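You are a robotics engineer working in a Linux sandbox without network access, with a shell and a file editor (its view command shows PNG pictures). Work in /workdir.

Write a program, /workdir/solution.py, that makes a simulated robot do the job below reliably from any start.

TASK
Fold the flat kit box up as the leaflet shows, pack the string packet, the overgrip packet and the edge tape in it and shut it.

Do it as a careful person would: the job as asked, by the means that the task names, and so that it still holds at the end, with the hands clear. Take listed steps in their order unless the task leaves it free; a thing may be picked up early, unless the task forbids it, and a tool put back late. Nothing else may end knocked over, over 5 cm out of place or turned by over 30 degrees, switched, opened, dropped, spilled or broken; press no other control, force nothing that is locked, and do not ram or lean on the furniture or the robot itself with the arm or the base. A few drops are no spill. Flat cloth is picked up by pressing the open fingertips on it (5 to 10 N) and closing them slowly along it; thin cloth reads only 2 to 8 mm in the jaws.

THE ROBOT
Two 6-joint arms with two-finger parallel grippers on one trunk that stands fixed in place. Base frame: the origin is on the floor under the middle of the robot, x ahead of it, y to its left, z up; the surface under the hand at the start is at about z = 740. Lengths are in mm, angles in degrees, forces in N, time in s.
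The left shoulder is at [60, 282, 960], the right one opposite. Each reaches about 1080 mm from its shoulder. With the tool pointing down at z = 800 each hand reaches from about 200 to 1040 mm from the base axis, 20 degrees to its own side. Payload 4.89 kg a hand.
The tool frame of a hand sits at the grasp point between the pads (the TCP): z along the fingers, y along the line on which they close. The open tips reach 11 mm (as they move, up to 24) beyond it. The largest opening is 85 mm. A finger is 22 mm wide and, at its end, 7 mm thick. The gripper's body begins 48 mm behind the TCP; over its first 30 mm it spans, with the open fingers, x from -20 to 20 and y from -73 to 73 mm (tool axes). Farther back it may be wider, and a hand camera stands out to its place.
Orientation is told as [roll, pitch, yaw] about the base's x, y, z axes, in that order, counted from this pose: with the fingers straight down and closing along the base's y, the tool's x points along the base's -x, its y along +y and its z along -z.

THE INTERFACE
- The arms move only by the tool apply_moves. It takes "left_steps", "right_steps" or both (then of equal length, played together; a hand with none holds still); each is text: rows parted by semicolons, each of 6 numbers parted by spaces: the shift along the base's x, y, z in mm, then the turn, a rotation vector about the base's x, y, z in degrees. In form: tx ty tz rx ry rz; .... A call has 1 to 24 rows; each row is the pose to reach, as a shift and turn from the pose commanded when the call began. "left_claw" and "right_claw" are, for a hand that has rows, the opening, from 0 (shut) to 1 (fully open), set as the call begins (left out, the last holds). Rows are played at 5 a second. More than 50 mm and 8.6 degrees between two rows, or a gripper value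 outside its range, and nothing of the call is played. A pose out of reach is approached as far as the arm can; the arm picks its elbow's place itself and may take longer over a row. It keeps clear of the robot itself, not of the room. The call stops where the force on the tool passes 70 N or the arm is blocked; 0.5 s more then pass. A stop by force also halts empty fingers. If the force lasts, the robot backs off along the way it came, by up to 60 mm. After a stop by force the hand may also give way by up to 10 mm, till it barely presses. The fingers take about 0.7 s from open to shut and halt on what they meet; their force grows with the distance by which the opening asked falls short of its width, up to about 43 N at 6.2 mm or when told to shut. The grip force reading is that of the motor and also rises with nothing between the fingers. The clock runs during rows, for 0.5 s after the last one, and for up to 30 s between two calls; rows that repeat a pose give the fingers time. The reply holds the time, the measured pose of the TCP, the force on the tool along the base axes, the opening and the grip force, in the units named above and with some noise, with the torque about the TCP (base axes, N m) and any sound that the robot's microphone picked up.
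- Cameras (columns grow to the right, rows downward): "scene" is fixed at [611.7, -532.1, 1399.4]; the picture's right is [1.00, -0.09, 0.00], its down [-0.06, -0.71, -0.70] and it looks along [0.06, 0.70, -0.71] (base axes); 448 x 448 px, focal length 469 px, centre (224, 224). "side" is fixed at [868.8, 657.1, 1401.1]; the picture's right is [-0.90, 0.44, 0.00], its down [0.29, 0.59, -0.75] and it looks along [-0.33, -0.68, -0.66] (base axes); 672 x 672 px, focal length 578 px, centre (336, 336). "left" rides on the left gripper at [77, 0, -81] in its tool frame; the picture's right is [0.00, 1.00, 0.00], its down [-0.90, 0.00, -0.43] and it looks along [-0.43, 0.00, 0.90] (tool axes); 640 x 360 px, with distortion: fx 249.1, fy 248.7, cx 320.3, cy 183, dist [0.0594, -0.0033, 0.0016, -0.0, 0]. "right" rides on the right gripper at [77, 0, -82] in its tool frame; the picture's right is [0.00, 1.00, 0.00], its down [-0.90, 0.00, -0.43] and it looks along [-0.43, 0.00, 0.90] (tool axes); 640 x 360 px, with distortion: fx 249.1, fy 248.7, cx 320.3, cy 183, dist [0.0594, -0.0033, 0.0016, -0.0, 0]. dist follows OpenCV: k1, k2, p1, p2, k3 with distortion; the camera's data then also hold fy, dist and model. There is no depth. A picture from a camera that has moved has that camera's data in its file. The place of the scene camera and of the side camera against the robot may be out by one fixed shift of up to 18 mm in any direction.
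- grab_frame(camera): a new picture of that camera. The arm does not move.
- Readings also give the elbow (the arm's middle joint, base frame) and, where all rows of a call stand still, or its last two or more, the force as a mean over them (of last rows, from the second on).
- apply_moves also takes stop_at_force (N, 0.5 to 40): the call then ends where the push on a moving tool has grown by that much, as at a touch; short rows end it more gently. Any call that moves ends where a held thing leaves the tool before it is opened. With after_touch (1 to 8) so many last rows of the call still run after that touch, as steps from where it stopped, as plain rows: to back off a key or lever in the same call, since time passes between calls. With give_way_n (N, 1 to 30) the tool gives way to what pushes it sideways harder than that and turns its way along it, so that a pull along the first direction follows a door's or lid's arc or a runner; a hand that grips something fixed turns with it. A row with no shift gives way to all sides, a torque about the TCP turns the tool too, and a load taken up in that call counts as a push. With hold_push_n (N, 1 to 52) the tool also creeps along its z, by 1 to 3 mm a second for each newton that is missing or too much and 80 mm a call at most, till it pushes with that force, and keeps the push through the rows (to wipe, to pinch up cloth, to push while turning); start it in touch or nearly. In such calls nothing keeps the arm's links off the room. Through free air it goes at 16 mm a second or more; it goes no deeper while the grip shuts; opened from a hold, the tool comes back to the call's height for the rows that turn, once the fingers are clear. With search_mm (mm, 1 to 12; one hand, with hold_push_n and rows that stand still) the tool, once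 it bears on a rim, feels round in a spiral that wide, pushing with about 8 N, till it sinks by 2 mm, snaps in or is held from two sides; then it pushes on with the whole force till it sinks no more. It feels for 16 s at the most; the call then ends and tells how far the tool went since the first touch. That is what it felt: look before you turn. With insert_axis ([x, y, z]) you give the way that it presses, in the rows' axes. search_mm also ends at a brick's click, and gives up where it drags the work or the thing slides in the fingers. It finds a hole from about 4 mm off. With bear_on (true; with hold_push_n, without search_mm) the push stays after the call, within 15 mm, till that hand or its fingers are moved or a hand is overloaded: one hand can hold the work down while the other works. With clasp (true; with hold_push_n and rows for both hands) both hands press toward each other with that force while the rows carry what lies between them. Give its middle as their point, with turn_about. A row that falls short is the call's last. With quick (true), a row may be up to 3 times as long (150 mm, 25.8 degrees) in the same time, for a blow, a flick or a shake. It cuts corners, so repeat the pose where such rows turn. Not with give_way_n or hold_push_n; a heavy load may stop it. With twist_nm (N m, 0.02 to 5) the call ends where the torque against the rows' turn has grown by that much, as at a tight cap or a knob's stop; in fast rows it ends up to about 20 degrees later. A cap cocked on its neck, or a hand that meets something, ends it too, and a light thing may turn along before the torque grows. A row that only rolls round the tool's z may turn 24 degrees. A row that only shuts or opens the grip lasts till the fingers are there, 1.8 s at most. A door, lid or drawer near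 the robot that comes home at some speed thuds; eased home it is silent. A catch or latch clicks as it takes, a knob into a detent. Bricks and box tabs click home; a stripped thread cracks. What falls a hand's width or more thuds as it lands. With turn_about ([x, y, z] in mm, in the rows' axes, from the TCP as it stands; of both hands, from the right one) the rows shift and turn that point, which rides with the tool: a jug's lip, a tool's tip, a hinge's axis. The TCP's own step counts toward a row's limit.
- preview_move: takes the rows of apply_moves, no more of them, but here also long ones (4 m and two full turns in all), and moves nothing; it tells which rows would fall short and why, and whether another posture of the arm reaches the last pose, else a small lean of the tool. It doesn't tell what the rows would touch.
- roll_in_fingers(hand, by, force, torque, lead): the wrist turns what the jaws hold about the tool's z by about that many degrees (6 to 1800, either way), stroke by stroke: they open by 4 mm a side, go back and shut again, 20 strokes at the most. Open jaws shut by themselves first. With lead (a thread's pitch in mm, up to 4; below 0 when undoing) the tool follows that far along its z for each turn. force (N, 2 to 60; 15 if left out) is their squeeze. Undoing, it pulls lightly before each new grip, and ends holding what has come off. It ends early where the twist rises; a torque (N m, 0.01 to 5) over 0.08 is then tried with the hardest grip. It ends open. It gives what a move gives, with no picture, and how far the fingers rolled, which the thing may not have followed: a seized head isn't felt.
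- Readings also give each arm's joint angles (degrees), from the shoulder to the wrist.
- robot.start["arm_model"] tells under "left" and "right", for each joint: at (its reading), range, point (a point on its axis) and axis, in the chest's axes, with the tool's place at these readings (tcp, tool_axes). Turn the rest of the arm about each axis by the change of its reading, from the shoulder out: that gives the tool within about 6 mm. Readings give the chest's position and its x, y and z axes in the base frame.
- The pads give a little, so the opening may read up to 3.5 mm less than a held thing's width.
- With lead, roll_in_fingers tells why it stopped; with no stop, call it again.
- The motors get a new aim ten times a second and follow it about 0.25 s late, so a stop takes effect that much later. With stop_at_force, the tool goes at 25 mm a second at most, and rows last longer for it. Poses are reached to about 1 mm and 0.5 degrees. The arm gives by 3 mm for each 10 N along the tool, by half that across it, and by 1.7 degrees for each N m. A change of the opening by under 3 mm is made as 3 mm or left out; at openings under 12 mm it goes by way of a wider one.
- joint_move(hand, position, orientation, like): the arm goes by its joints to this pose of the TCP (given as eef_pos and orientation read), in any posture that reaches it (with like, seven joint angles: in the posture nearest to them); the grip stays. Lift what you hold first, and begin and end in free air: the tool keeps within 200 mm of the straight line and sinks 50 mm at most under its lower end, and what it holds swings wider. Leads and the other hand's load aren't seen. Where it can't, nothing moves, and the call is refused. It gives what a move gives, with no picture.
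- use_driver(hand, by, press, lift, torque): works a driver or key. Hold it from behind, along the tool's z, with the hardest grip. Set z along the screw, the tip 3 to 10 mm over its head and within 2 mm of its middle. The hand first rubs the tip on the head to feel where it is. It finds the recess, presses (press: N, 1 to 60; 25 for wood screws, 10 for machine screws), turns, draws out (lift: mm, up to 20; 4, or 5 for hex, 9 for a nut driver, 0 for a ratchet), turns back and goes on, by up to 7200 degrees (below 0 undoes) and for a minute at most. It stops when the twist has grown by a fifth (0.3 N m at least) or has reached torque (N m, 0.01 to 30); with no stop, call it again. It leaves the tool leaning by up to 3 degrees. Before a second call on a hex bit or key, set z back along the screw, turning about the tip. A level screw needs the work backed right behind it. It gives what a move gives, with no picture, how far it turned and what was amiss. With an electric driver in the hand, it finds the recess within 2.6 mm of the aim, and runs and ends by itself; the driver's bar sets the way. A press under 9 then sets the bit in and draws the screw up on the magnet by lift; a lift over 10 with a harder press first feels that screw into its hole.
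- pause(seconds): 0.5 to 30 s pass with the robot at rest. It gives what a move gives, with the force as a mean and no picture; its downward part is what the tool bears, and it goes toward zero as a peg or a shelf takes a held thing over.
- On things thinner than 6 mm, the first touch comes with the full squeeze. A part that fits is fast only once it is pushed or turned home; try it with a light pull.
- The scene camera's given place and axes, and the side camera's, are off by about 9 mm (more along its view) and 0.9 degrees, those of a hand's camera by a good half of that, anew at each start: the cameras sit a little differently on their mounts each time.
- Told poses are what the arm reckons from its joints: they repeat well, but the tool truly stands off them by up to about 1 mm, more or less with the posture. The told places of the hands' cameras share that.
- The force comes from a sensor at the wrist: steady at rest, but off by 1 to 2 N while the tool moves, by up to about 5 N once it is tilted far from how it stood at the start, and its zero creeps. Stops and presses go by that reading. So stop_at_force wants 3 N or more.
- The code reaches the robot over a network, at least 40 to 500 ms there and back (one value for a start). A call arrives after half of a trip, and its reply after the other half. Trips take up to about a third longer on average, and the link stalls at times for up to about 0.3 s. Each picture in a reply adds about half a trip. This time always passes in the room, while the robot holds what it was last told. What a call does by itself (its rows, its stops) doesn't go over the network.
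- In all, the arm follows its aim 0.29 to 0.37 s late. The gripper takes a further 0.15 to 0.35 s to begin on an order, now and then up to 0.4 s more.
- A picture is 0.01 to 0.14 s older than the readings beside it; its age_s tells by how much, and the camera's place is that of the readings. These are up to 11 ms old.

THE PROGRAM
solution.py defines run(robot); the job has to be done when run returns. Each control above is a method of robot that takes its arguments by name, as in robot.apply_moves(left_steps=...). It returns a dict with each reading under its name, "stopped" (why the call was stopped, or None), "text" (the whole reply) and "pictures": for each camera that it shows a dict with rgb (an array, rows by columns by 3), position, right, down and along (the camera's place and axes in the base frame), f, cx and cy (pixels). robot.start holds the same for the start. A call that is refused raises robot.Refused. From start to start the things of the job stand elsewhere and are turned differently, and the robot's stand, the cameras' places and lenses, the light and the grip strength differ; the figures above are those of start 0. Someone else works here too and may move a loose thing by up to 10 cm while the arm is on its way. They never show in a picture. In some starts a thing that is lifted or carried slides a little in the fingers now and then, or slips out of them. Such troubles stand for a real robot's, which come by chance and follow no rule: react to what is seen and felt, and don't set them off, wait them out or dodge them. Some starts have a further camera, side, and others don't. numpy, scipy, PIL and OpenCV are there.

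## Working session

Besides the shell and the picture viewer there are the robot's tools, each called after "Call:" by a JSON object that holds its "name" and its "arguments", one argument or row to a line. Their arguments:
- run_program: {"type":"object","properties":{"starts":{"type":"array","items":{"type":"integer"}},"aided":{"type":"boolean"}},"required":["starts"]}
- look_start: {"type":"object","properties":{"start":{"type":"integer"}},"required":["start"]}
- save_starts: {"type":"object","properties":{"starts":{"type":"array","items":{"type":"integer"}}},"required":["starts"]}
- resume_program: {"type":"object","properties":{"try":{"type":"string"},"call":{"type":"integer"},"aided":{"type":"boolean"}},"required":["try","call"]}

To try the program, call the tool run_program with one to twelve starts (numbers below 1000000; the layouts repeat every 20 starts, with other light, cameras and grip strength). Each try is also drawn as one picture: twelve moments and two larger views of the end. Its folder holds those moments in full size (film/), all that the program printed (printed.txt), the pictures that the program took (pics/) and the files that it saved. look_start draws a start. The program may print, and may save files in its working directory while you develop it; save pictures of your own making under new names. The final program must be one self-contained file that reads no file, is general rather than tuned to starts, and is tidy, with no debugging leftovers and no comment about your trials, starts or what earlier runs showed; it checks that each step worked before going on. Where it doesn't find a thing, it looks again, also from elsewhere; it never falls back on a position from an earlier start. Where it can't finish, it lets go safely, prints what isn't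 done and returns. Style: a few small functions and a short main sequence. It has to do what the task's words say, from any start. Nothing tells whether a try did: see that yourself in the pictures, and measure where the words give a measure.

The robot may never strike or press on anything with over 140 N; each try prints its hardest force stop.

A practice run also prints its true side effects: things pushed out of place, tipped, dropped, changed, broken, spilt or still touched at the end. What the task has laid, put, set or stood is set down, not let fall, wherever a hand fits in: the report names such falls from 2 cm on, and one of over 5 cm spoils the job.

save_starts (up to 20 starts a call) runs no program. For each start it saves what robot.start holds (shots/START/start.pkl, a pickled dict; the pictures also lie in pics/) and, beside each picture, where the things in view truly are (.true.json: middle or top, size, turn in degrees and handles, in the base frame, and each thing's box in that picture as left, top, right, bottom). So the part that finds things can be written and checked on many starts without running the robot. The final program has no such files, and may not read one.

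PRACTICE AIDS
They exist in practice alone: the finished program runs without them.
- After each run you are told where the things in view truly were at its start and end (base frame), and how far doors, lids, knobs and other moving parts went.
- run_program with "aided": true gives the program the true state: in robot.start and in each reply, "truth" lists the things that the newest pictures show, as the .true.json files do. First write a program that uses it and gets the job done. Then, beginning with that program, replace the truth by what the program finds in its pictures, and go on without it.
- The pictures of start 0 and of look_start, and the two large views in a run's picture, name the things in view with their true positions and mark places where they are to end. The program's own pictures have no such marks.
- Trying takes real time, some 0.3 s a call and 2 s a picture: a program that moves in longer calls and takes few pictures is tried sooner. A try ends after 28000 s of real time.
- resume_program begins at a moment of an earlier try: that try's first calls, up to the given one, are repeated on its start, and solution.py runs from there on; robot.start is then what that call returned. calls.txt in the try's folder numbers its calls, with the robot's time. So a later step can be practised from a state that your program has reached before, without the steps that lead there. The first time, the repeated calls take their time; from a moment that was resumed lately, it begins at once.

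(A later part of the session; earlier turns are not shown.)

```bash
cd /workdir && cat src/b_vision.py
```

```text
# ---------------------------------------------------------------- the things

Panel = namedtuple("Panel", "parent out hinge corners")
Colour = namedtuple("Colour", "hue least spread")


def prism(outline, height):
    return np.array([(u, v, z) for u, v in outline for z in (0, height)], float)


def both_sides(*outline):
    return [(u, side * v) for u, v in outline for side in (1, -1)]


def blank():
    """The panels as they lie in the flat blank: each hinges on its parent, `hinge` mm along `out`."""
    panels = {
        "floor": (None, X, 0, both_sides((-69, 96.5), (69, 96.5))),
        "front wall": ("floor", -X, 69, both_sides((-68, 97.5), (-113, 97.5))),
        "wall top": ("front wall", -X, 112, both_sides((-111, 93.5), (-119.5, 93.5))),
        "inner wall": ("wall top", -X, 118.7, both_sides((-118, 93.5), (-159, 91))),
        "back wall": ("floor", X, 69, both_sides((68, 96), (113, 96))),
        "lid": ("back wall", X, 112.2, both_sides((111, 92), (241, 92))),
        "flap": ("lid", X, 240.3, both_sides((239.5, 87), (274.5, 75))),
    }
    for hand, side in SIGN.items():
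        for name, parent, out, hinge, outline in (
            ("side", "floor", side * Y, 96.5, [(-66, 95.5), (66, 95.5), (66, 139.2), (-66, 139.2)]),
            ("front ear", hand + " side", -X, 65.8, [(-65, 98.5), (-120.5, 98.5), (-120.5, 127), (-101, 137.5), (-65, 137.5)]),
            ("back ear", hand + " side", X, 65.8, [(65, 98.5), (116.5, 98.5), (116.5, 127), (97, 137.5), (65, 137.5)]),
            ("wing", "lid", side * Y, 92, [(118.5, 91), (121, 100), (134.5, 115), (157, 126.5), (220, 126.5), (233, 91)]),
            ("tab", "inner wall", -X, 159, [(-158, 36), (-162, 38), (-162, 68), (-158, 70)]),
        ):
            panels[hand + " " + name] = parent, out, hinge, [(u, side * v) for u, v in outline]
    return {name: Panel(*panel[:3], prism(panel[3], 3)) for name, panel in panels.items()}


PANELS = blank()


class Box(Frame):
    """The kit box: its place and the angle of every crease."""

    colour = Colour(hue=58, least=0.12, spread=0.12)

    def __init__(self, x, y, yaw):
        super().__init__(x, y, yaw)
        self.angles = dict.fromkeys(PANELS, 0.0)

    def solids(self):
        """The corners of each panel in the box's frame."""
        placed = {None: (np.eye(3), 0 * Z)}
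        for name, panel in PANELS.items():
            rotation, shift = placed[panel.parent]
            bend = turn(np.cross(panel.out, Z), self.angles[name])
            pivot = panel.hinge * panel.out + 1.5 * Z
            placed[name] = rotation @ bend, shift + rotation @ (pivot - bend @ pivot)
        return [panel.corners @ placed[name][0].T + placed[name][1] for name, panel in PANELS.items()]


class Item(Frame):
    """A thing to pack: a packet, or a roll if it is as long as wide. `slot` is its v in the box."""

    def __init__(self, name, colour, size, slot):
        super().__init__(0, 0, 0)
        self.name, self.colour, self.slot = name, colour, vec(8, slot, 0)
        self.length, self.width, self.height = size
        self.round = self.length == self.width


def kit():
    return [Item("string packet", Colour(218, 0.15, 0.3), (85, 52, 17), 53),
            Item("overgrip packet", Colour(3, 0.2, 0.2), (70, 46, 19), -56),
            Item("edge tape", Colour(83, 0.33, 0.08), (51, 51, 18), -3)]


# ---------------------------------------------------------------- seeing

class View:
    """A hand camera's picture, with its colours taken relative to the bare table.

    `mount` is the camera's error of place (mm) and attitude (degrees) in its own axes.
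    """

    def __init__(self, picture, mount):
        self.mount = mount
        self.position = np.array(picture["position"], float)
        self.axes = np.array([picture["right"], picture["down"], picture["along"]], float)
        self.focus, self.centre = vec(picture["f"], picture["fy"]), vec(picture["cx"], picture["cy"])
        lens = np.array([[self.focus[0], 0, self.centre[0]], [0, self.focus[1], self.centre[1]], Z])
        self.rgb = cv2.undistort(picture["rgb"], lens, np.array(picture["dist"], float)).astype(np.float32)
        smooth = cv2.GaussianBlur(self.rgb, (0, 0), 0.8)
        chroma = -np.diff(np.log(smooth + 4), axis=2)
        peak, blue = smooth.max(axis=2), smooth[..., 2]
        bare = (blue >= np.percentile(blue, 55)) & (np.abs(chroma).max(axis=2) < 0.3)
        if np.sum(bare & (peak < 250)) > 5000:
            bare &= peak < 250
        self.chroma = chroma - np.median(chroma[bare], axis=0)
        self.light = peak / np.percentile(peak, 80)
        self.masks = {}

    def camera(self):
        return self.position + self.mount[:3] @ self.axes, turn(self.mount[3:], 1) @ self.axes

    def project(self, points):
        position, axes = self.camera()
        seen = (points - position) @ axes.T
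        return self.centre + self.focus * seen[..., :2] / np.maximum(seen[..., 2:], 1)

    def onto(self, pixels, height):
        """Where the pixels' rays meet the level this high above the table."""
        position, axes = self.camera()
        rays = np.c_[(pixels - self.centre) / self.focus, np.ones(len(pixels))] @ axes
        return position + rays * (TABLE + height - position[2]) / np.minimum(rays[:, 2:], -0.01)

    def mask(self, colour):
        """1 where the picture has this colour, -1 where it plainly has not, else 0."""
        if colour not in self.masks:
            tint, off = np.moveaxis(self.chroma @ turn(Z, colour.hue)[:2, :2], 2, 0)
            own = (tint > colour.least) & (np.abs(off) < 0.05 + colour.spread * tint) & (self.light > 0.15)
            self.masks[colour] = own.astype(np.float32) - ((tint <= colour.least) & (self.light > 0.35))
        return self.masks[colour]


def sample(image, pixels):
    return cv2.remap(image, pixels.astype(np.float32), None, cv2.INTER_LINEAR)


def silhouette(view, thing):
    """Points on the outline of a thing in a view, as weights on its corners, and their normals."""
    solids = [view.project(thing.world(corners)) for corners in thing.solids()]
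    hulls = [ConvexHull(pixels) for pixels in solids]
    corners, first, weights, normals = np.vstack(solids), 0, [], []
    for hull in hulls:
        for ends, line in zip(hull.simplices + first, hull.equations):
            count = min(60, int(np.linalg.norm(np.diff(corners[ends], axis=0)) / 5))
            share = (np.arange(count) + 0.5) / max(count, 1)
            weights.append(np.zeros((count, len(corners))))
            weights[-1][:, ends] = np.stack([share, 1 - share], axis=1)
            normals.append(np.tile(line[:2], (count, 1)))
        first += len(hull.points)
    weights, normals = np.vstack(weights), np.vstack(normals)
    free = np.ones(len(weights), bool)
    for hull in hulls:
        for reach in (0.3, 6):
            outside = (weights @ corners + reach * normals) @ hull.equations[:, :2].T + hull.equations[:, 2]
            free &= outside.max(axis=1) > 0
    return weights[free], normals[free]


def find_edges(view, thing, reach):
    """Match the thing's outline to the nearest edges between its colour and the table."""
    weights, normals = silhouette(view, thing)
    pixels = weights @ view.project(thing.world(np.vstack(thing.solids())))
    steps = np.arange(-reach, reach + 1)
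    inner, outer = (np.mean([sample(view.mask(thing.colour), pixels[:, None] + (steps + d)[:, None] * normals[:, None])
                             for d in band], axis=0) for band in ((-2, -3, -4), (2, 3, 4)))
    quality = np.minimum(inner, -outer) + 0.01 * (inner - outer) - 0.004 * np.abs(steps)
    found = quality.max(axis=1) > 0.6
    weights, normals = weights[found], normals[found]
    pixels = pixels[found] + steps[quality[found].argmax(axis=1), None] * normals
    for _ in range(2 * found.any()):
        colours = sample(view.rgb, pixels[:, None] + np.arange(-3.5, 3.6, 0.5)[:, None] * normals[:, None])
        contrast = colours[:, :2].mean(axis=1) - colours[:, -2:].mean(axis=1)
        share = np.einsum("nkc,nc->nk", colours - colours[:, -2:].mean(axis=1, keepdims=True), contrast)
        share = np.clip(share / (np.sum(contrast ** 2, axis=1, keepdims=True) + 1), 0, 1)
        pixels = pixels + (share.sum(axis=1, keepdims=True) / 2 - 3.75) * normals
    return weights, normals, pixels


def matched(views, thing):
    """The share of the thing's outline that lies on an edge of its colour."""
    found = sum(len(find_edges(view, thing, 1)[0]) for view in views)
    return found / max(1, sum(len(silhouette(view, thing)[0]) for view in views))


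def fit(views, thing, creases=(), mounts=()):
    """Lay the thing's outline on its edges by tuning its place, these creases and these camera mounts."""
    def apply(values):
        thing.place = values[:3].copy()
        if creases:
            thing.angles.update(zip(creases, values[3:]))
        for mount, part in zip(mounts, values[3 + len(creases):].reshape(-1, 6)):
            mount[:] = part

    def errors(values):
        apply(values)
        corners = thing.world(np.vstack(thing.solids()))
        gaps = [np.sum((weights @ view.project(corners) - pixels) * normals, axis=1)
                for view, (weights, normals, pixels) in zip(views, edges)]
        return np.concatenate(gaps + [(values - start) / doubt])

    start = values = np.concatenate([thing.place, [thing.angles[name] for name in creases], *mounts])
    doubt = np.array([30] * 3 + [10] * len(creases) + [8, 8, 8, 1, 1, 1] * len(mounts))
    for reach in (20, 10, 5, 3):
        edges = [find_edges(view, thing, reach) for view in views]
        values = least_squares(errors, values, loss="cauchy", f_scale=reach / 4, x_scale=doubt, ftol=1e-4).x
        apply(values)


def cover(views, thing):
    """The pixels of the thing's colour within its outline, less those that plainly lack it."""
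    total, solids = 0, [thing.world(corners) for corners in thing.solids()]
    for view in views:
        inside = np.zeros(view.light.shape, np.uint8)
        for corners in solids:
            cv2.fillConvexPoly(inside, cv2.convexHull(view.project(corners).round().astype(np.int32)), 1)
        total += view.mask(thing.colour)[inside > 0].sum()
    return total


def search(views, thing, span, swing):
    """Move the thing to the place within `span` mm and `swing` degrees that covers its colour best."""
    solids, random = thing.solids(), np.random.default_rng(0)
    sizes = np.array([ConvexHull(corners).volume for corners in solids])
    points = np.vstack([random.dirichlet([0.3] * len(corners), int(1 + 400 * size / sizes.sum())) @ corners
                        for corners, size in zip(solids, sizes)])
    for count in (12, 4):
        shifts = np.stack(np.meshgrid(*[np.linspace(-span, span, 2 * count + 1)] * 2, 0), axis=-1).reshape(-1, 1, 3)
        best = []
        for yaw in thing.place[2] + np.linspace(-swing, swing, count + 1):
            placed = Frame(*thing.place[:2], yaw).world(points) + shifts
            score = sum(sample(view.mask(thing.colour), view.project(placed)).sum(axis=1) for view in views)
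            best.append((score.max(), *(thing.place[:2] + shifts[score.argmax(), 0, :2]), yaw))
        thing.place = vec(*max(best)[1:])
        span, swing = span / count, 1.5 * swing / count


def gauge(views, box, goal):
    """Find how far the creases have come towards their goal: first all together, then one by one."""
    def choose(choices, usual):
        def score(angles):
            box.angles.update(angles)
            return cover(views, box) - sum(abs(angles[name] - usual[name]) for name in angles)

        box.angles.update(max(choices, key=score))

    choose([{name: share * angle for name, angle in goal.items()} for share in np.linspace(0, 1, 11)], goal)
    for name in goal:
        choose([{name: angle} for angle in (box.angles[name], *range(-6, 127, 6))], dict(box.angles))


def patches(view, item):
    """The outlines of the patches of the item's colour, at the level of its top."""
    mask = cv2.morphologyEx(np.uint8(view.mask(item.colour) > 0), cv2.MORPH_CLOSE, np.ones((5, 5)))
    contours = cv2.findContours(mask, cv2.RETR_EXTERNAL, cv2.CHAIN_APPROX_SIMPLE)[0]
    return [np.float32(view.onto(cv2.convexHull(contour)[:, 0], item.height + 1)[:, :2])
            for contour in contours if cv2.contourArea(contour) > 100]


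def spot(views, item):
    """Set the item on a patch of its colour that has its size; False if there is none.

    A patch may take in side faces that look at the camera, so its far edges place the item.
    """
    size, found = vec(item.length, item.width), []
    for view in views:
        eye = view.camera()[0] - TABLE * Z
        for outline in patches(view, item):
            _, sides, angle = cv2.minAreaRect(outline)
            if cv2.contourArea(outline) < (0.7 if item.round else 0.85) * sides[0] * sides[1]:
                continue
            for yaw in (angle, angle + 90):
                axes = turn(Z, yaw)[:2, :2]
                spread = (outline - eye[:2]) @ axes
                low, high = spread.min(axis=0), spread.max(axis=0)
                flank = item.height * np.maximum(low, -high).clip(0) / eye[2]
                misfit = np.maximum(size - (high - low), high - low - size - flank - 2).max()
                middle = np.where(low > 0, high - size / 2, np.where(high < 0, low + size / 2, (low + high) / 2))
                if misfit < 7:
                    found.append((max(misfit, 0) + np.linalg.norm(middle) / 50, *(eye[:2] + axes @ middle), yaw))
    if found:
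        item.place = vec(*min(found)[1:])
    return bool(found)
```

```bash
cd /workdir && cat src/c_steps.py
```

```text
# ---------------------------------------------------------------- folding

class Crease(namedtuple("Crease", "point out length")):
    """A point of a fold line, the way in which its panel lies when flat, the panel's length."""

    def at(self, degrees, radius, inward=0):
        return self.point + radius * ray(self.out, degrees) + inward * ray(self.out, degrees + 90)


class Pad:
    """The outer pad of an open hand, facing a crease."""

    def __init__(self, job, hand, crease, spin, jaws, tilt):
        self.arms, self.box, self.hand = job.arms, job.box, hand
        self.crease, self.spin, self.jaws, self.tilt = crease, spin, jaws, tilt

    def pose(self, point, upright=0):
        attitude = lean(self.crease.out, self.tilt - upright, self.spin)
        return self.box.pose(point, attitude, self.jaws, self.crease.out)

    def go(self, *points, **options):
        self.arms.go(self.hand, *map(self.pose, points), **options)

    def hover(self, point):
        self.arms.travel({self.hand: self.pose(point)}, self.jaws)

    def force(self):
        return self.box.axes.T @ self.arms.force(self.hand)


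def hold(job, hand, point, attitude, jaws, force):
    """Pin the box to the table with the fingertips, so that the other hand can work on it."""
    arms, box = job.arms, job.box
    arms.travel({hand: box.pose(vec(*point[:2], point[2] + 65), attitude, jaws)}, jaws)
    job.check_box(OTHER[hand])
    arms.go(hand, box.pose(point + 8 * Z, attitude, jaws), step=20)
    if not arms.touch_down(hand, 18):
        raise Failed("nothing to bear on")
    arms.shift(hand, 0 * Z, rest=5, hold_push_n=force, **BEAR)
    arms.shift(hand, 0.17 * arms.force(hand) * [1, 1, 0], rest=3, hold_push_n=force, **BEAR)
    arms.sync(hand)


def hold_flat(job, hand, u, v, tilt=20, jaws=50, force=40):
    """Hold on a panel that lies on the table, leaning to the hand's own side."""
    side = SIGN[hand]
    hold(job, hand, vec(u, side * v, 3), lean(side * Y, tilt, -side * 90), jaws, force)


def meet_edge(pad, push):
    """Set the pad on the table beside a flat panel and push on its cut edge.

    Returns the radius and depth at which the pad is then aimed and the force's zero.
    """
    crease = pad.crease
    pad.go(crease.at(0, crease.length + 5, 4), step=20, rest=2)
    pad.arms.sync(pad.hand)
    zero, depth, radius = pad.force(), -2.5, crease.length - push / 4
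    for _ in range(4):
        pad.go(crease.at(0, crease.length + 5, depth), step=3, rest=2)
        bearing = (pad.force() - zero)[2]
        if bearing > 3:
            break
        depth -= max(0.5, (4.5 - bearing) / 3)
    for _ in range(5):
        pad.go(crease.at(0, radius, depth), step=2.5, rest=2)
        missing = push - (pad.force() - zero) @ crease.out
        if missing < 2:
            return radius, depth, zero
        radius -= min(3, missing / 3)
    raise Failed("the panel's edge was not felt")


def prise(pad, push, stages, follow=0):
    """Raise a flat panel by the pad's friction on its edge, far enough to leave it ajar."""
    crease, start = pad.crease, 0
    radius, depth, zero = meet_edge(pad, push)
    for end in stages:
        arc = [pad.pose(crease.at(t, radius, depth), min(0.3 * t, follow))
               for t in np.linspace(start, end, 6)[1:]]
        pad.arms.go(pad.hand, *arc, rest=2)
        felt = (pad.force() - zero) @ ray(crease.out, end)
        if felt < 3:
            raise Failed("the pad slid off the panel's edge")
        radius += np.clip(0.3 * (felt - push), -1.5, 1.5)
        start = end
    free = crease.length + 7
    pad.arms.go(pad.hand, pad.pose(crease.at(end, free - 2, depth), follow),
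                pad.pose(crease.at(end - 23, free)), step=5)
    pad.arms.sync(pad.hand)


def swing(pad, to, aside=0 * Y):
    """Get under a panel that stands ajar and bend it past upright, against its springback."""
    crease, length = pad.crease, pad.crease.length

    def behind(t):
        if t < 90:
            return crease.at(t, length - np.interp(t, [45, 80], [2.5, 0]), -1.5) - 8 * Z + aside
        return crease.at(t, length - np.interp(t, [90, 180], [8, 6]), -1.5) + aside

    angles = [np.degrees(np.arcsin(9 / length)), 25, 35, 45, 55, 65, 78, *np.linspace(90, to, 7)]
    pad.go(crease.at(0, length + 6, 10) + aside, crease.at(0, length + 6, -0.5) + aside, step=12, rest=0)
    pad.go(*map(behind, angles), step=7, rest=2)
    pad.go(*map(behind, np.linspace(to, 70, 7)[1:]), crease.at(70, length + 45) + aside, step=12, rest=0)


def fold_panel(job, name, pad, push, to, aside=0 * Y):
    pad.hover(pad.crease.at(0, pad.crease.length + 5, 70))
    if job.box.angles[name] < 14:
        prise(pad, push, (18, 45))
    swing(pad, to, aside)
    job.arms.lift(OTHER[pad.hand])


def fold_side(job, hand):
    side = SIGN[hand]
    hold_flat(job, OTHER[hand], 0, 42)
    crease = Crease(vec(0, side * 96.5, 1.5), side * Y, 43)
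    fold_panel(job, hand + " side", Pad(job, hand, crease, 0, 50, 6), 14, 157)


def fold_wing(job, hand):
    side = SIGN[hand]
    hold_flat(job, OTHER[hand], 180, 42)
    crease = Crease(vec(188, side * 92, 1.5), side * Y, 34)
    fold_panel(job, hand + " wing", Pad(job, hand, crease, 0, 50, 6), 15, 184)


def fold_flap(job, hand):
    """The flap is bent less than the wings: its spring against the front wall keeps the lid shut."""
    side = SIGN[hand]
    hold_flat(job, OTHER[hand], 160, 30, tilt=24, force=45)
    job.arms.go(hand, job.box.pose(vec(240, side * 70, 110), turn(Z, -side * 90)), rest=0)
    crease = Crease(vec(240.3, side * 12, 1.5), X, 34)
    fold_panel(job, "flap", Pad(job, hand, crease, -side * 90, 65, 4.5), 16, 148, side * 40 * Y)


def fold_ears(job, hand):
    """Sweep both ears of a side inward with the shut fingers, then set the side upright."""
    arms, box, side = job.arms, job.box, SIGN[hand]

    def finger(end, degrees, z=7, gap=0):
        cos, sin = np.cos(np.radians(degrees)), np.sin(np.radians(degrees))
        off = 11 * abs(sin) + 6 * abs(cos) + 1.5 + gap
        return box.pose(vec(end * (65.8 + 39 * cos + off * sin), side * (96.5 - 39 * sin + off * cos), z))

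    hold_flat(job, OTHER[hand], 0, 25, tilt=22, jaws=40, force=25)
    for end in (-1, 1):
        arms.travel({hand: finger(end, -25, 70, gap=6)}, jaws=0)
        arms.go(hand, finger(end, -25, gap=6), step=15, rest=0)
        arms.go(hand, *[finger(end, t) for t in (*range(0, 151, 15), 160, 168)], step=6)
        arms.go(hand, *[finger(end, t) for t in (150, 125, 100, 80, 62)], finger(end, 62, 70), step=14, rest=0)
    path = [box.pose(vec(0, side * v, z), lean(side * Y, 15))
            for v, z in ((130, 70), (130, 30), (103, 30), (125, 30), (130, 80))]
    arms.go(hand, *path[:2], step=25, rest=0)
    arms.go(hand, *path[2:], step=10, rest=0)
    arms.lift(OTHER[hand])


def raise_front(job, hand):
    """Curl the inner wall up from the table, then bring the front wall up from behind it."""
    arms, box, side = job.arms, job.box, SIGN[hand]
    pad = Pad(job, hand, Crease(vec(-114.5, 0, 1.5), -X, 44), -side * 90, 55, 6)
    arms.go(hand, box.pose(vec(-160, side * 60, 110), turn(Z, pad.spin)), rest=0)
    if box.angles["front wall"] + box.angles["inner wall"] < 25:
        pad.hover(pad.crease.at(0, 49, 70))
        prise(pad, 13, (15, 28, 82), follow=15)

    def finger(point):
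        return box.pose(point, lean(-X, 22, pad.spin), inset=5)

    def arc(*steps):
        return [finger(vec(-69, side * 10, 1.5) + radius * ray(-X, t)) for t, radius in steps]

    arms.go(hand, finger(vec(-175, side * 10, 75)), rest=0)
    arms.go(hand, finger(vec(-175, side * 10, 40)), jaws=0, rest=2)
    arms.go(hand, finger(vec(-165, side * 10, 9)), finger(vec(-150, side * 10, 9)),
            *arc((13, 68), (25, 62), (45, 60), (70, 62), (93, 65)), step=7)
    arms.go(hand, *arc((75, 70), (55, 85), (48, 105)), step=12)


def roll_front(job, hand):
    """Straddle the front wall and draw the inner wall over and down as the jaws narrow."""
    arms, box, side = job.arms, job.box, SIGN[hand]

    def on_inner_wall(wall, bend, jaws, radius, gap=0):
        heading = wall + bend
        attitude = lean(-X, np.interp(heading, [180, 225, 270], [25, 15, 0]))
        normal = ray(-X, heading - 90)
        point = (vec(-69, side * 52, 1.5) + 43 * ray(-X, wall) + 6.7 * ray(-X, wall + bend / 4)
                 + radius * ray(-X, heading) + (1.5 + gap) * normal)
        if normal @ attitude @ X < 0:
            point += 4 * normal - attitude @ vec(3, 0, 4)
        return box.pose(point, attitude @ turn(Z, -side * 90), jaws, X)

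    bent = 100 if box.angles["wall top"] + box.angles["inner wall"] > 80 else 0
    point, tool = on_inner_wall(45, max(bent, 45), 48, 34, gap=15)
    arms.travel({hand: (point + 30 * Z, tool)}, jaws=48)
    arms.go(hand, (point, tool), step=15, rest=0)
    arms.go(hand, *[on_inner_wall(wall, max(bent, bend), 48, radius) for wall, bend, radius in
                    ((55, 50, 35), (70, 56, 36), (78, 66, 36), (79, 80, 35), (79, 95, 34))], step=5)
    for wall, bend, jaws in ((80, 110, 43), (82, 125, 38), (84, 140, 31), (86, 152, 25), (88, 163, 19), (90, 172, 14)):
        arms.go(hand, on_inner_wall(wall, bend, jaws, 31), jaws=jaws, step=3, rest=2)
    arms.go(hand, box.pose(vec(-65, side * 52, 14), turn(Z, -side * 90)), jaws=11, step=3, rest=3)


def seat_tabs(job, hand):
    """While one hand's jaws guide the inner wall, the other presses its tabs into the slots."""
    arms, box, presser = job.arms, job.box, OTHER[hand]
    side, clicks = SIGN[presser], arms.clicks
    arms.lift(presser, 85)
    u = box.local(arms.pose(hand)[0])[0]

    def guide(z):
        return box.pose(vec(u - 1, -side * 52, z), turn(Z, side * 90))

    def press(z):
        return box.pose(vec(u, side * 62, z), lean(side * Y, 14))

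    arms.travel({presser: press(85)}, jaws=0)
    arms.go(presser, press(54), press(43), step=8, rest=2)
    arms.go(hand, guide(14), jaws=7, rest=3)
    for z, lower in ((38, 12), (34, 10), (31, 8), (28, 7), (25, 6)):
        arms.move({presser: [press(z)], hand: [guide(lower)]}, step=3, rest=2)
        if arms.force(presser)[2] > (25 if arms.clicks > clicks + 1 else 50):
            break
    arms.lift(presser, 90)


def fold_front(job, hand):
    hold_flat(job, OTHER[hand], 48, 10, tilt=17, jaws=32, force=45)
    if job.box.angles["front wall"] < 30:
        raise_front(job, hand)
    roll_front(job, hand)
    seat_tabs(job, hand)
    job.arms.release(hand, 25)


def draw_nearer(job, hand):
    """Slide the box onto the room that the front strip has left, to have the flap within reach."""
    arms, box, attitude = job.arms, job.box, turn(Z, -SIGN[hand] * 90)
    flap = box.world(vec(270, 0, 0))
    by = np.clip(np.hypot(flap[0] - 60, 420 - abs(flap[1])) - 880, 42, 90)
    arms.travel({hand: box.pose(vec(-65.5, 0, 90), attitude)}, jaws=35)
    job.check_box(OTHER[hand])
    arms.go(hand, box.pose(vec(-65.5, 0, 24), attitude), step=15, rest=0)
    arms.shift(hand, 0 * Z, jaws=6, rest=3)
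    arms.shift(hand, -by * box.axes @ X, step=8)
    box.place[:2] -= by * box.axes[:2, 0]
    arms.release(hand, 35)


def on_lid(wall, heading, radius, v, outward=0):
    """A point at the lid, for the back wall and the lid standing at these angles to the table."""
    return vec(69, v, 1.5) + 43.2 * ray(X, wall) + radius * ray(X, heading) + outward * ray(X, heading - 90)


def raise_back(job, hand):
    """Pinch the flap and carry the lid upright, which creases the back wall."""
    arms, box, side = job.arms, job.box, SIGN[hand]

    def pinch(t):
        tilt, bend = np.interp(t, [0, 20, 95], [0, 20, 35]), np.interp(t, [0, 20, 60, 95], [0, 8, 4, 0])
        point = on_lid(t - 0.75 * bend, t + 0.25 * bend, 128.1, side * 25) + 5.5 * ray(X, tilt + 90)
        return box.pose(point, lean(-X, tilt, -side * 90))

    hold_flat(job, OTHER[hand], -15, 35, tilt=24, jaws=40, force=25)
    point, tool = pinch(0)
    arms.travel({hand: (point + 70 * Z, tool)}, jaws=60)
    arms.go(hand, pinch(0), step=20, rest=0)
    arms.go(hand, pinch(0), jaws=0, rest=3)
    if not 1.5 < arms.jaws(hand) < 6:
        raise Failed("the flap is not between the fingers")
    arms.go(hand, *map(pinch, (*range(8, 89, 8), 92)), step=12)
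    arms.go(hand, *map(pinch, (75, 60, 50)), step=15, rest=0)
    point, tool = pinch(41)
    arms.go(hand, (point, box.axes @ lean(-X, 42, -side * 90) @ DOWN), pinch(41), step=12)
    arms.release(hand, 65)
    arms.lift(OTHER[hand])


def shut_lid(job, hand):
    """Push the lid over with one finger while the other one tucks the flap in behind the front wall."""
    arms, box, side, jaws = job.arms, job.box, SIGN[hand], 60
    pad = Pad(job, hand, Crease(vec(69, side * 40, 1.5), X, 171), -side * 90, jaws, 4.5)

    def astride(wall, slope, dip, back=None, tuck=0):
        if back is None:
            back = jaws * np.cos(np.radians(dip)) - 1.5 + tuck
        point = on_lid(wall, 180 - slope, 128.1 - back, side * 50, 1.5)
        return box.pose(point, lean(-X, dip - slope, pad.spin), jaws, X)

    hold(job, OTHER[hand], vec(-75, -side * 60, 45), lean(-X, 12) @ lean(-side * Y, 10), 0, 30)
    ajar = box.angles["back wall"]
    pad.hover(pad.crease.at(ajar + 15, 250))
    pad.go(pad.crease.at(ajar - 3, 215), pad.crease.at(ajar - 12, 187), step=20, rest=0)
    pad.go(*[pad.crease.at(t, 160) for t in np.linspace(ajar - 5, 85, 5)], step=15, rest=0)
    arms.go(hand, astride(90, 75, 62, 15), astride(90, 62, 38, 18), astride(90, 52, 19, 22),
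            astride(89, 50, 18, 38), astride(87, 45, 22), astride(85, 35, 24, tuck=3), step=8)
    zero = arms.force(hand)
    for pose in (astride(84, 26, 25, tuck=4), astride(83, 19, 25, tuck=4), astride(83, 13, 22, tuck=4),
                 astride(85, 8, 13, tuck=1), astride(88, 3, 0, 52), astride(89, 0, -5, 46), astride(89, -3, -7, 44),
                 astride(89, -5, -11, 44), astride(89, -7, -15, 44)):
        arms.go(hand, pose, step=8)
        if (arms.force(hand) - zero)[2] > 8:
            break
    arms.lift(hand)
    arms.lift(OTHER[hand])
```

```bash
cd /workdir && cat src/d_job.py && cat dev/hooks.py
```

```text
# ---------------------------------------------------------------- packing

def find_item(job, item):
    """Look for the item over the box, then from one place after another beside it."""
    if spot(job.views, item):
        return
    table = Frame(*job.box.place[:2], 0)
    for ahead, aside, height in ((90, 270, 230), (0, 190, 290), (200, 280, 290), (60, 390, 290)):
        if spot(job.look({hand: table.pose(vec(ahead, SIGN[hand] * aside, height)) for hand in HANDS}), item):
            return
    raise Failed("the %s is nowhere to be seen" % item.name)


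def take(job, hand, item):
    """Grip the item across its width, once a look from close above shows it lying still."""
    arms, box = job.arms, job.box

    def grip(z, back=0):
        yaw = -SIGN[hand] * 90 if item.round else (item.place[2] - box.place[2] + 90) % 180 - 90
        return Frame(*item.place[:2], box.place[2] + yaw).pose(vec(-back, 0, z), jaws=item.width)

    arms.travel({hand: grip(190), OTHER[hand]: job.post(OTHER[hand])}, jaws=85)
    for back in (0, 45, 0, 90):
        before = item.origin
        arms.travel({hand: grip(95, back)})
        if spot([job.view(hand)], item) and np.linalg.norm(item.origin - before) < 15:
            break
    else:
        raise Failed("the %s is not where it was seen" % item.name)
    in_box = np.all(np.abs(box.local(item.origin)[:2]) < (70, 97))
    arms.go(hand, grip(62), jaws=item.width + (7 if in_box else 22), rest=3)
    if arms.go(hand, grip(11 if in_box else 6), step=5, stop_at_force=6):
        raise Failed("the fingers came down on something")
    arms.shift(hand, 0 * Z, jaws=item.width - 5, rest=4)
    if arms.jaws(hand) < item.width - 3.5:
        raise Failed("the %s is not between the fingers" % item.name)
    arms.carrier = hand
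    arms.go(hand, grip(62), step=15, rest=0)


def stow(job, hand, item):
    """Carry the item over the side, clear of the lid, and set it down in its slot by feel."""
    arms, box = job.arms, job.box
    attitude = turn(Z, -SIGN[hand] * 90 * item.round)

    def over(point, z, nudge=0):
        return box.pose(point + attitude @ vec(nudge, 0, z), attitude, item.width)

    beside = vec(item.slot[0], np.clip(box.local(item.origin)[1], -180, 180), 0)
    arms.go(hand, over(beside, 62), over(item.slot, 62), step=25, rest=2)
    if job.box_moved(OTHER[hand]):
        arms.go(hand, over(item.slot, 62), step=25, rest=2)
    for nudge in (0, 4, -4, 8, -8):
        arms.go(hand, over(item.slot, 62 if nudge == 0 else height + 8, nudge), step=5, rest=0)
        arms.go(hand, over(item.slot, 4, nudge), step=3.5, rest=0, stop_at_force=4)
        height = arms.pose(hand)[0][2] - TABLE - tip_reach(item.width)
        if height < 21:
            break
    arms.carrier = None
    arms.release(hand, item.width + 6)
    if height > 21:
        raise Failed("the %s rests on something" % item.name)


def pack(job, item):
    find_item(job, item)
    hand = "left" if job.box.local(item.origin)[1] > 0 else "right"
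    take(job, hand, item)
    stow(job, hand, item)


def is_packed(job, item):
    """Seen in its slot, which is clear of where the wings and the flap come down."""
    if not spot(job.views, item):
        return False
    askew = 0 if item.round else (item.place[2] - job.box.place[2] + 90) % 180 - 90
    return abs(askew) < 10 and np.all(np.abs(job.box.local(item.origin) - item.slot)[:2] < (14, 8))


# ---------------------------------------------------------------- the job

class Job:
    """The arms, what is known of the box and the cameras, and the ways of looking."""

    def __init__(self, robot):
        self.robot, self.arms = robot, Arms(robot)
        self.mounts = {hand: np.zeros(6) for hand in HANDS}
        self.box = None
        self.views = []

    def view(self, hand):
        return View(self.robot.grab_frame(camera=hand)["pictures"][hand], self.mounts[hand])

    def look(self, poses):
        self.arms.travel(poses, jaws=85)
        return [self.view(hand) for hand in poses]

    def post(self, hand):
        """The pose from which a hand's camera sees the whole box."""
        side = SIGN[hand]
        return self.box.pose(vec(50, side * 110, 190), lean(side * Y, 20, -side * 90), 85)

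    def find_box(self):
        """Find the flat blank and use it, seen from three sides, to true up both cameras."""
        for ahead, aside in ((480, 130), (560, 200), (420, 260), (640, 130)):
            views = self.look({hand: Frame(ahead, SIGN[hand] * aside, 0).pose(290 * Z, jaws=85) for hand in HANDS})
            self.box = box = Box(ahead + 60, 0, 0)
            search(views, box, 220, 60)
            fit(views, box, mounts=list(self.mounts.values()))
            if matched(views, box) < 0.3:
                continue
            views += self.look({hand: box.pose(vec(0, SIGN[hand] * 115, 190), lean(X, 10, SIGN[hand] * 20), 85)
                                for hand in HANDS})
            self.views = self.look({hand: self.post(hand) for hand in HANDS})
            fit(views + self.views, box, mounts=list(self.mounts.values()))
            if min(matched(views[:2], box), matched(views[2:], box), matched(self.views, box)) > 0.35:
                return
            self.mounts = {hand: np.zeros(6) for hand in HANDS}
        raise Failed("the flat box is nowhere to be seen")

    def survey(self, goal):
        """Look at the box from both sides for its place and for the creases that have this goal."""
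        box, before = self.box, dict(self.box.angles)
        for retry in range(4):
            place = box.place.copy()
            self.views = views = self.look({hand: self.post(hand) for hand in HANDS})
            for span, angles in ((0, goal), (130, goal), (130, before), (260, before)):
                box.place = place.copy()
                box.angles.update(angles)
                if span:
                    search(views, box, span, 40)
                fit(views, box)
                gauge(views, box, goal)
                fit(views, box, list(goal))
                if matched(views, box) > 0.55:
                    break
            else:
                box.place = place + 60 * turn(Z, 120 * retry) @ X
                continue
            if np.linalg.norm(box.place - place) < 25:
                return
        raise Failed("the box is lost from sight")

    def box_moved(self, hand):
        """Whether the box has left its place, by one look from a hand at its post; if so, follow it."""
        views, place = [self.view(hand)], self.box.place.copy()
        fit(views, self.box)
        if matched(views, self.box) < 0.4:
            search(views, self.box, 130, 40)
            fit(views, self.box)
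        if np.linalg.norm(self.box.place - place) > 4:
            return True
        self.box.place = place
        return False

    def check_box(self, hand):
        if self.box_moved(hand):
            raise Failed("the box has been moved")

    def let_go(self):
        """Set down what is carried, loosen any grip and take the hands up, the one that holds down last."""
        arms = self.arms
        arms.sync(*HANDS)
        hand, arms.carrier = arms.carrier, None
        if hand:
            arms.touch_down(hand, arms.pose(hand)[0][2] - TABLE - 25)
        for hand in sorted(HANDS, key=lambda hand: arms.force(hand)[2]):
            height = arms.pose(hand)[0][2] - TABLE
            if height < 180:
                if arms.force(hand)[2] < 15:
                    arms.shift(hand, 0 * Z, jaws=arms.jaws(hand) + 10, rest=3)
                arms.sync(hand)
                arms.lift(hand, 210 - height)


Step = namedtuple("Step", "name action subject goal check", defaults=[lambda job, subject: True])


def is_shut(job, hand):
    return job.box.angles["back wall"] + job.box.angles["lid"] > 174


def plan(box):
    """The steps, each with the angles at which its creases should come to rest."""
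    x, y, yaw = box.place
    front_hand = "left" if yaw < np.degrees(np.arctan2(y, x)) / 2 else "right"
    lid_hand = "left" if box.world(240 * X)[1] > 0 else "right"
    front = {"front wall": 89, "wall top": 79, "inner wall": 100, "left side": 88, "right side": 88}
    shut = {"back wall": 87, "lid": 91, "flap": 88, "left wing": 90, "right wing": 90}
    return [
        *[Step("raise the %s side" % hand, fold_side, hand, {hand + " side": 77}) for hand in HANDS],
        *[Step("fold the %s ears in" % hand, fold_ears, hand, {hand + " front ear": 87, hand + " back ear": 87})
          for hand in HANDS],
        Step("roll the front wall and lock its tabs", fold_front, front_hand, front),
        Step("draw the box nearer", draw_nearer, lid_hand, {}),
        *[Step("fold the %s wing" % hand, fold_wing, hand, {hand + " wing": 93}) for hand in HANDS],
        Step("fold the flap", fold_flap, lid_hand, {"flap": 64}),
        Step("raise the back wall", raise_back, lid_hand, {"back wall": 35}),
        *[Step("pack the " + item.name, pack, item, {}, is_packed) for item in kit()],
        Step("shut the lid", shut_lid, lid_hand, shut, is_shut),
    ]


def carry_out(job, step):
    """Do a step, and do it again while the cameras show that it has not worked."""
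    for _ in range(4):
        try:
            step.action(job, step.subject)
            smooth = True
        except Failed as trouble:
            print("Trouble with '%s': %s" % (step.name, trouble))
            job.let_go()
            smooth = False
        job.survey(step.goal)
        folded = all(job.box.angles[name] > 0.7 * angle for name, angle in step.goal.items())
        if (smooth or step.goal) and folded and step.check(job, step.subject):
            return
    raise Failed("could not " + step.name)


def run(robot):
    job, steps = Job(robot), None
    try:
        job.find_box()
        steps = plan(job.box)
        while steps:
            carry_out(job, steps[0])
            steps.pop(0)
        print("The box is folded, packed and shut.")
    except (Failed, robot.Refused) as trouble:
        print("Giving up: %s. Not done: %s." % (trouble, "; ".join(s.name for s in steps) if steps else "all of it"))
        with suppress(Failed, robot.Refused):
            job.let_go()

# ================= development hooks =================
import sys, json, pickle
_log=open('log.txt','w')
def log(*a): print(*a,file=_log,flush=True)
SH={'left side':'LS','right side':'RS','left front ear':'LFE','right front ear':'RFE','left back ear':'LBE','right back ear':'RBE','front wall':'FW','wall top':'WT','inner wall':'IW','back wall':'BW','lid':'LID','left lid wing':'LW','right lid wing':'RW','lid flap':'FL'}
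DEV=dict(truth={},prev={},job=None,rows=[],views=[])
class Spy:
    def __init__(s,robot): s.r=robot; s.Refused=robot.Refused; s.start=robot.start; s.note(robot.start)
    def __getattr__(s,k):
        def call(**kw):
            r=getattr(s.r,k)(**kw); s.note(r)
            if k=='grab_frame': DEV['views'].append((kw['camera'],r['pictures'][kw['camera']],{n:dict(t) for n,t in DEV['truth'].items()},where()))
            pre=r.get('text','').split('time_s')[0].strip()
            if k=='apply_moves' and pre and not (r['stopped'] and 'stop_at_force' in kw) and 'hold_push_n' not in kw: log('   NOTE',pre[:230].replace('\n',' '))
            if 'heard' in r.get('text',''): log('   HEARD',r['text'].split('heard')[1][:40].split('\n')[0])
            return r
        return call
    def note(s,r):
        DEV['fresh']=set()
        for t in r.get('truth') or []:
            n=t['name'].replace('flat kit box ',''); DEV['truth'][n]=dict(t,t=r.get('time_s',DEV.get('t',0))); DEV['fresh'].add(n)
        DEV['t']=r.get('time_s',DEV.get('t',0))
def where():
    f=sys._getframe(1); names=[]
    while f:
        n=f.f_code.co_name
        if n not in('go','shift','move','_move','travel','call','where','<lambda>','hover','look','view','<listcomp>','_rows','_survey','release','carry_out','run','_run') and f.f_globals is globals(): names.append(n)
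        f=f.f_back
    return '<'.join(names[:2])
def true_place():
    T=DEV['truth']; b=T['flat kit box']; yaw=b['yaw']+90
    ax=[np.degrees(np.arctan2(*T[k]['axis'][1::-1]))+d for k,d in(('back wall',90),('front wall',-90),('left side',0)) if k in T and abs(T[k]['t']-b['t'])<0.01]
    return vec(*b['centre'][:2],np.mean(ax+[yaw]))
_move0=Arms.move; _rows0=Arms.rows
def _rows(s,paths,step):
    rows=_rows0(s,paths,step); job=DEV['job']
    if job is not None and getattr(job,'box',None) is not None: DEV['rows'].append((where(),job.box.place.copy(),rows,dict(s.aim),{h:s.jaws(h) for h in HANDS}))
    return rows
def _move(s,paths,*a,**kw):
    try: return _move0(s,paths,*a,**kw)
    finally:
        job=DEV['job']; box=getattr(job,'box',None) or Frame(0,0,0); f=lambda v:'('+' '.join('%.1f'%x for x in v)+')'
        txt=' '.join('%s%s F%s w%.0f'%(h[0],f(box.local(s.pose(h)[0]+tip_reach(s.jaws(h))*s.pose(h)[1][:,2])),f(box.axes.T@s.force(h)),s.jaws(h)) for h in paths)
        T,P=DEV['truth'],DEV['prev']; ch=[]
        for k,v in SH.items():
            if k in DEV['fresh'] and abs(T[k]['now']-P.get(k,0))>1.4: P[k]=T[k]['now']; ch.append('%s=%.0f'%(v,P[k]))
        if 'flat kit box' in DEV['fresh']:
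            p=true_place()
            if np.abs(p-P.get('box',0)).max()>1.4: P['box']=p; ch.append('box'+f(p))
        for k in ('string packet','overgrip packet','edge tape'):
            if k in DEV['fresh']:
                p=vec(*T[k]['centre'])
                if np.abs(p-P.get(k,0)).max()>2.5: P[k]=p; ch.append(k[:3]+f(box.local(p))+'y%.0f'%(T[k]['yaw']+90-box.place[2]))
        log('%s t%.0f %s | %s'%(where(),s.reading['time_s'],txt,' '.join(ch)))
Arms.move=_move; Arms.rows=_rows
TN={'left wing':'left lid wing','right wing':'right lid wing','flap':'lid flap'}
_survey0=Job.survey; _carry0=carry_out; _spot0=spot; _print0=print
def _survey(s,goal):
    try: _survey0(s,goal)
    finally:
        T=DEV['truth']; d=s.box.place-true_place()
        log('SURVEY t%.0f'%DEV['t'],s.box.place.round(1),'err',(s.box.axes[:2,:2].T@d[:2]).round(1),d[2].round(1),'m %.2f'%matched(s.views,s.box),' '.join('%s=%.0f/%.0f'%(SH[TN.get(c,c)],s.box.angles[c],T.get(TN.get(c,c),{'now':-99})['now']) for c in goal))
Job.survey=_survey
def carry_out(job,step): log('=====',step.action.__name__,getattr(step.subject,'name',step.subject)); _carry0(job,step)
def spot(views,item):
    r=_spot0(views,item); t=DEV['truth'].get(item.name)
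    log('   SPOT',item.name,r,*(((item.place[:2]-t['centre'][:2]).round(1),'%.1f'%((item.place[2]-t['yaw'])%180-90),'z',t['centre'][2],'local',DEV['job'].box.local(item.origin)[:2].round(1)) if r and t else ()))
    return r
def print(*a,**k):
    if 'file' not in k: log('PRINT',*a)
    _print0(*a,**k)
_init0=Job.__init__
def _init(s,*a): DEV['job']=s; _init0(s,*a)
Job.__init__=_init
_run=run
def run(robot):
    try: _run(Spy(robot))
    finally:
        pickle.dump(DEV['rows'],open('rows.pkl','wb'))
        pickle.dump([(c,{k:(cv2.imencode('.png',v)[1] if k=='rgb' else v) for k,v in p.items()},t,w) for c,p,t,w in DEV['views']],open('views.pkl','wb'))
```

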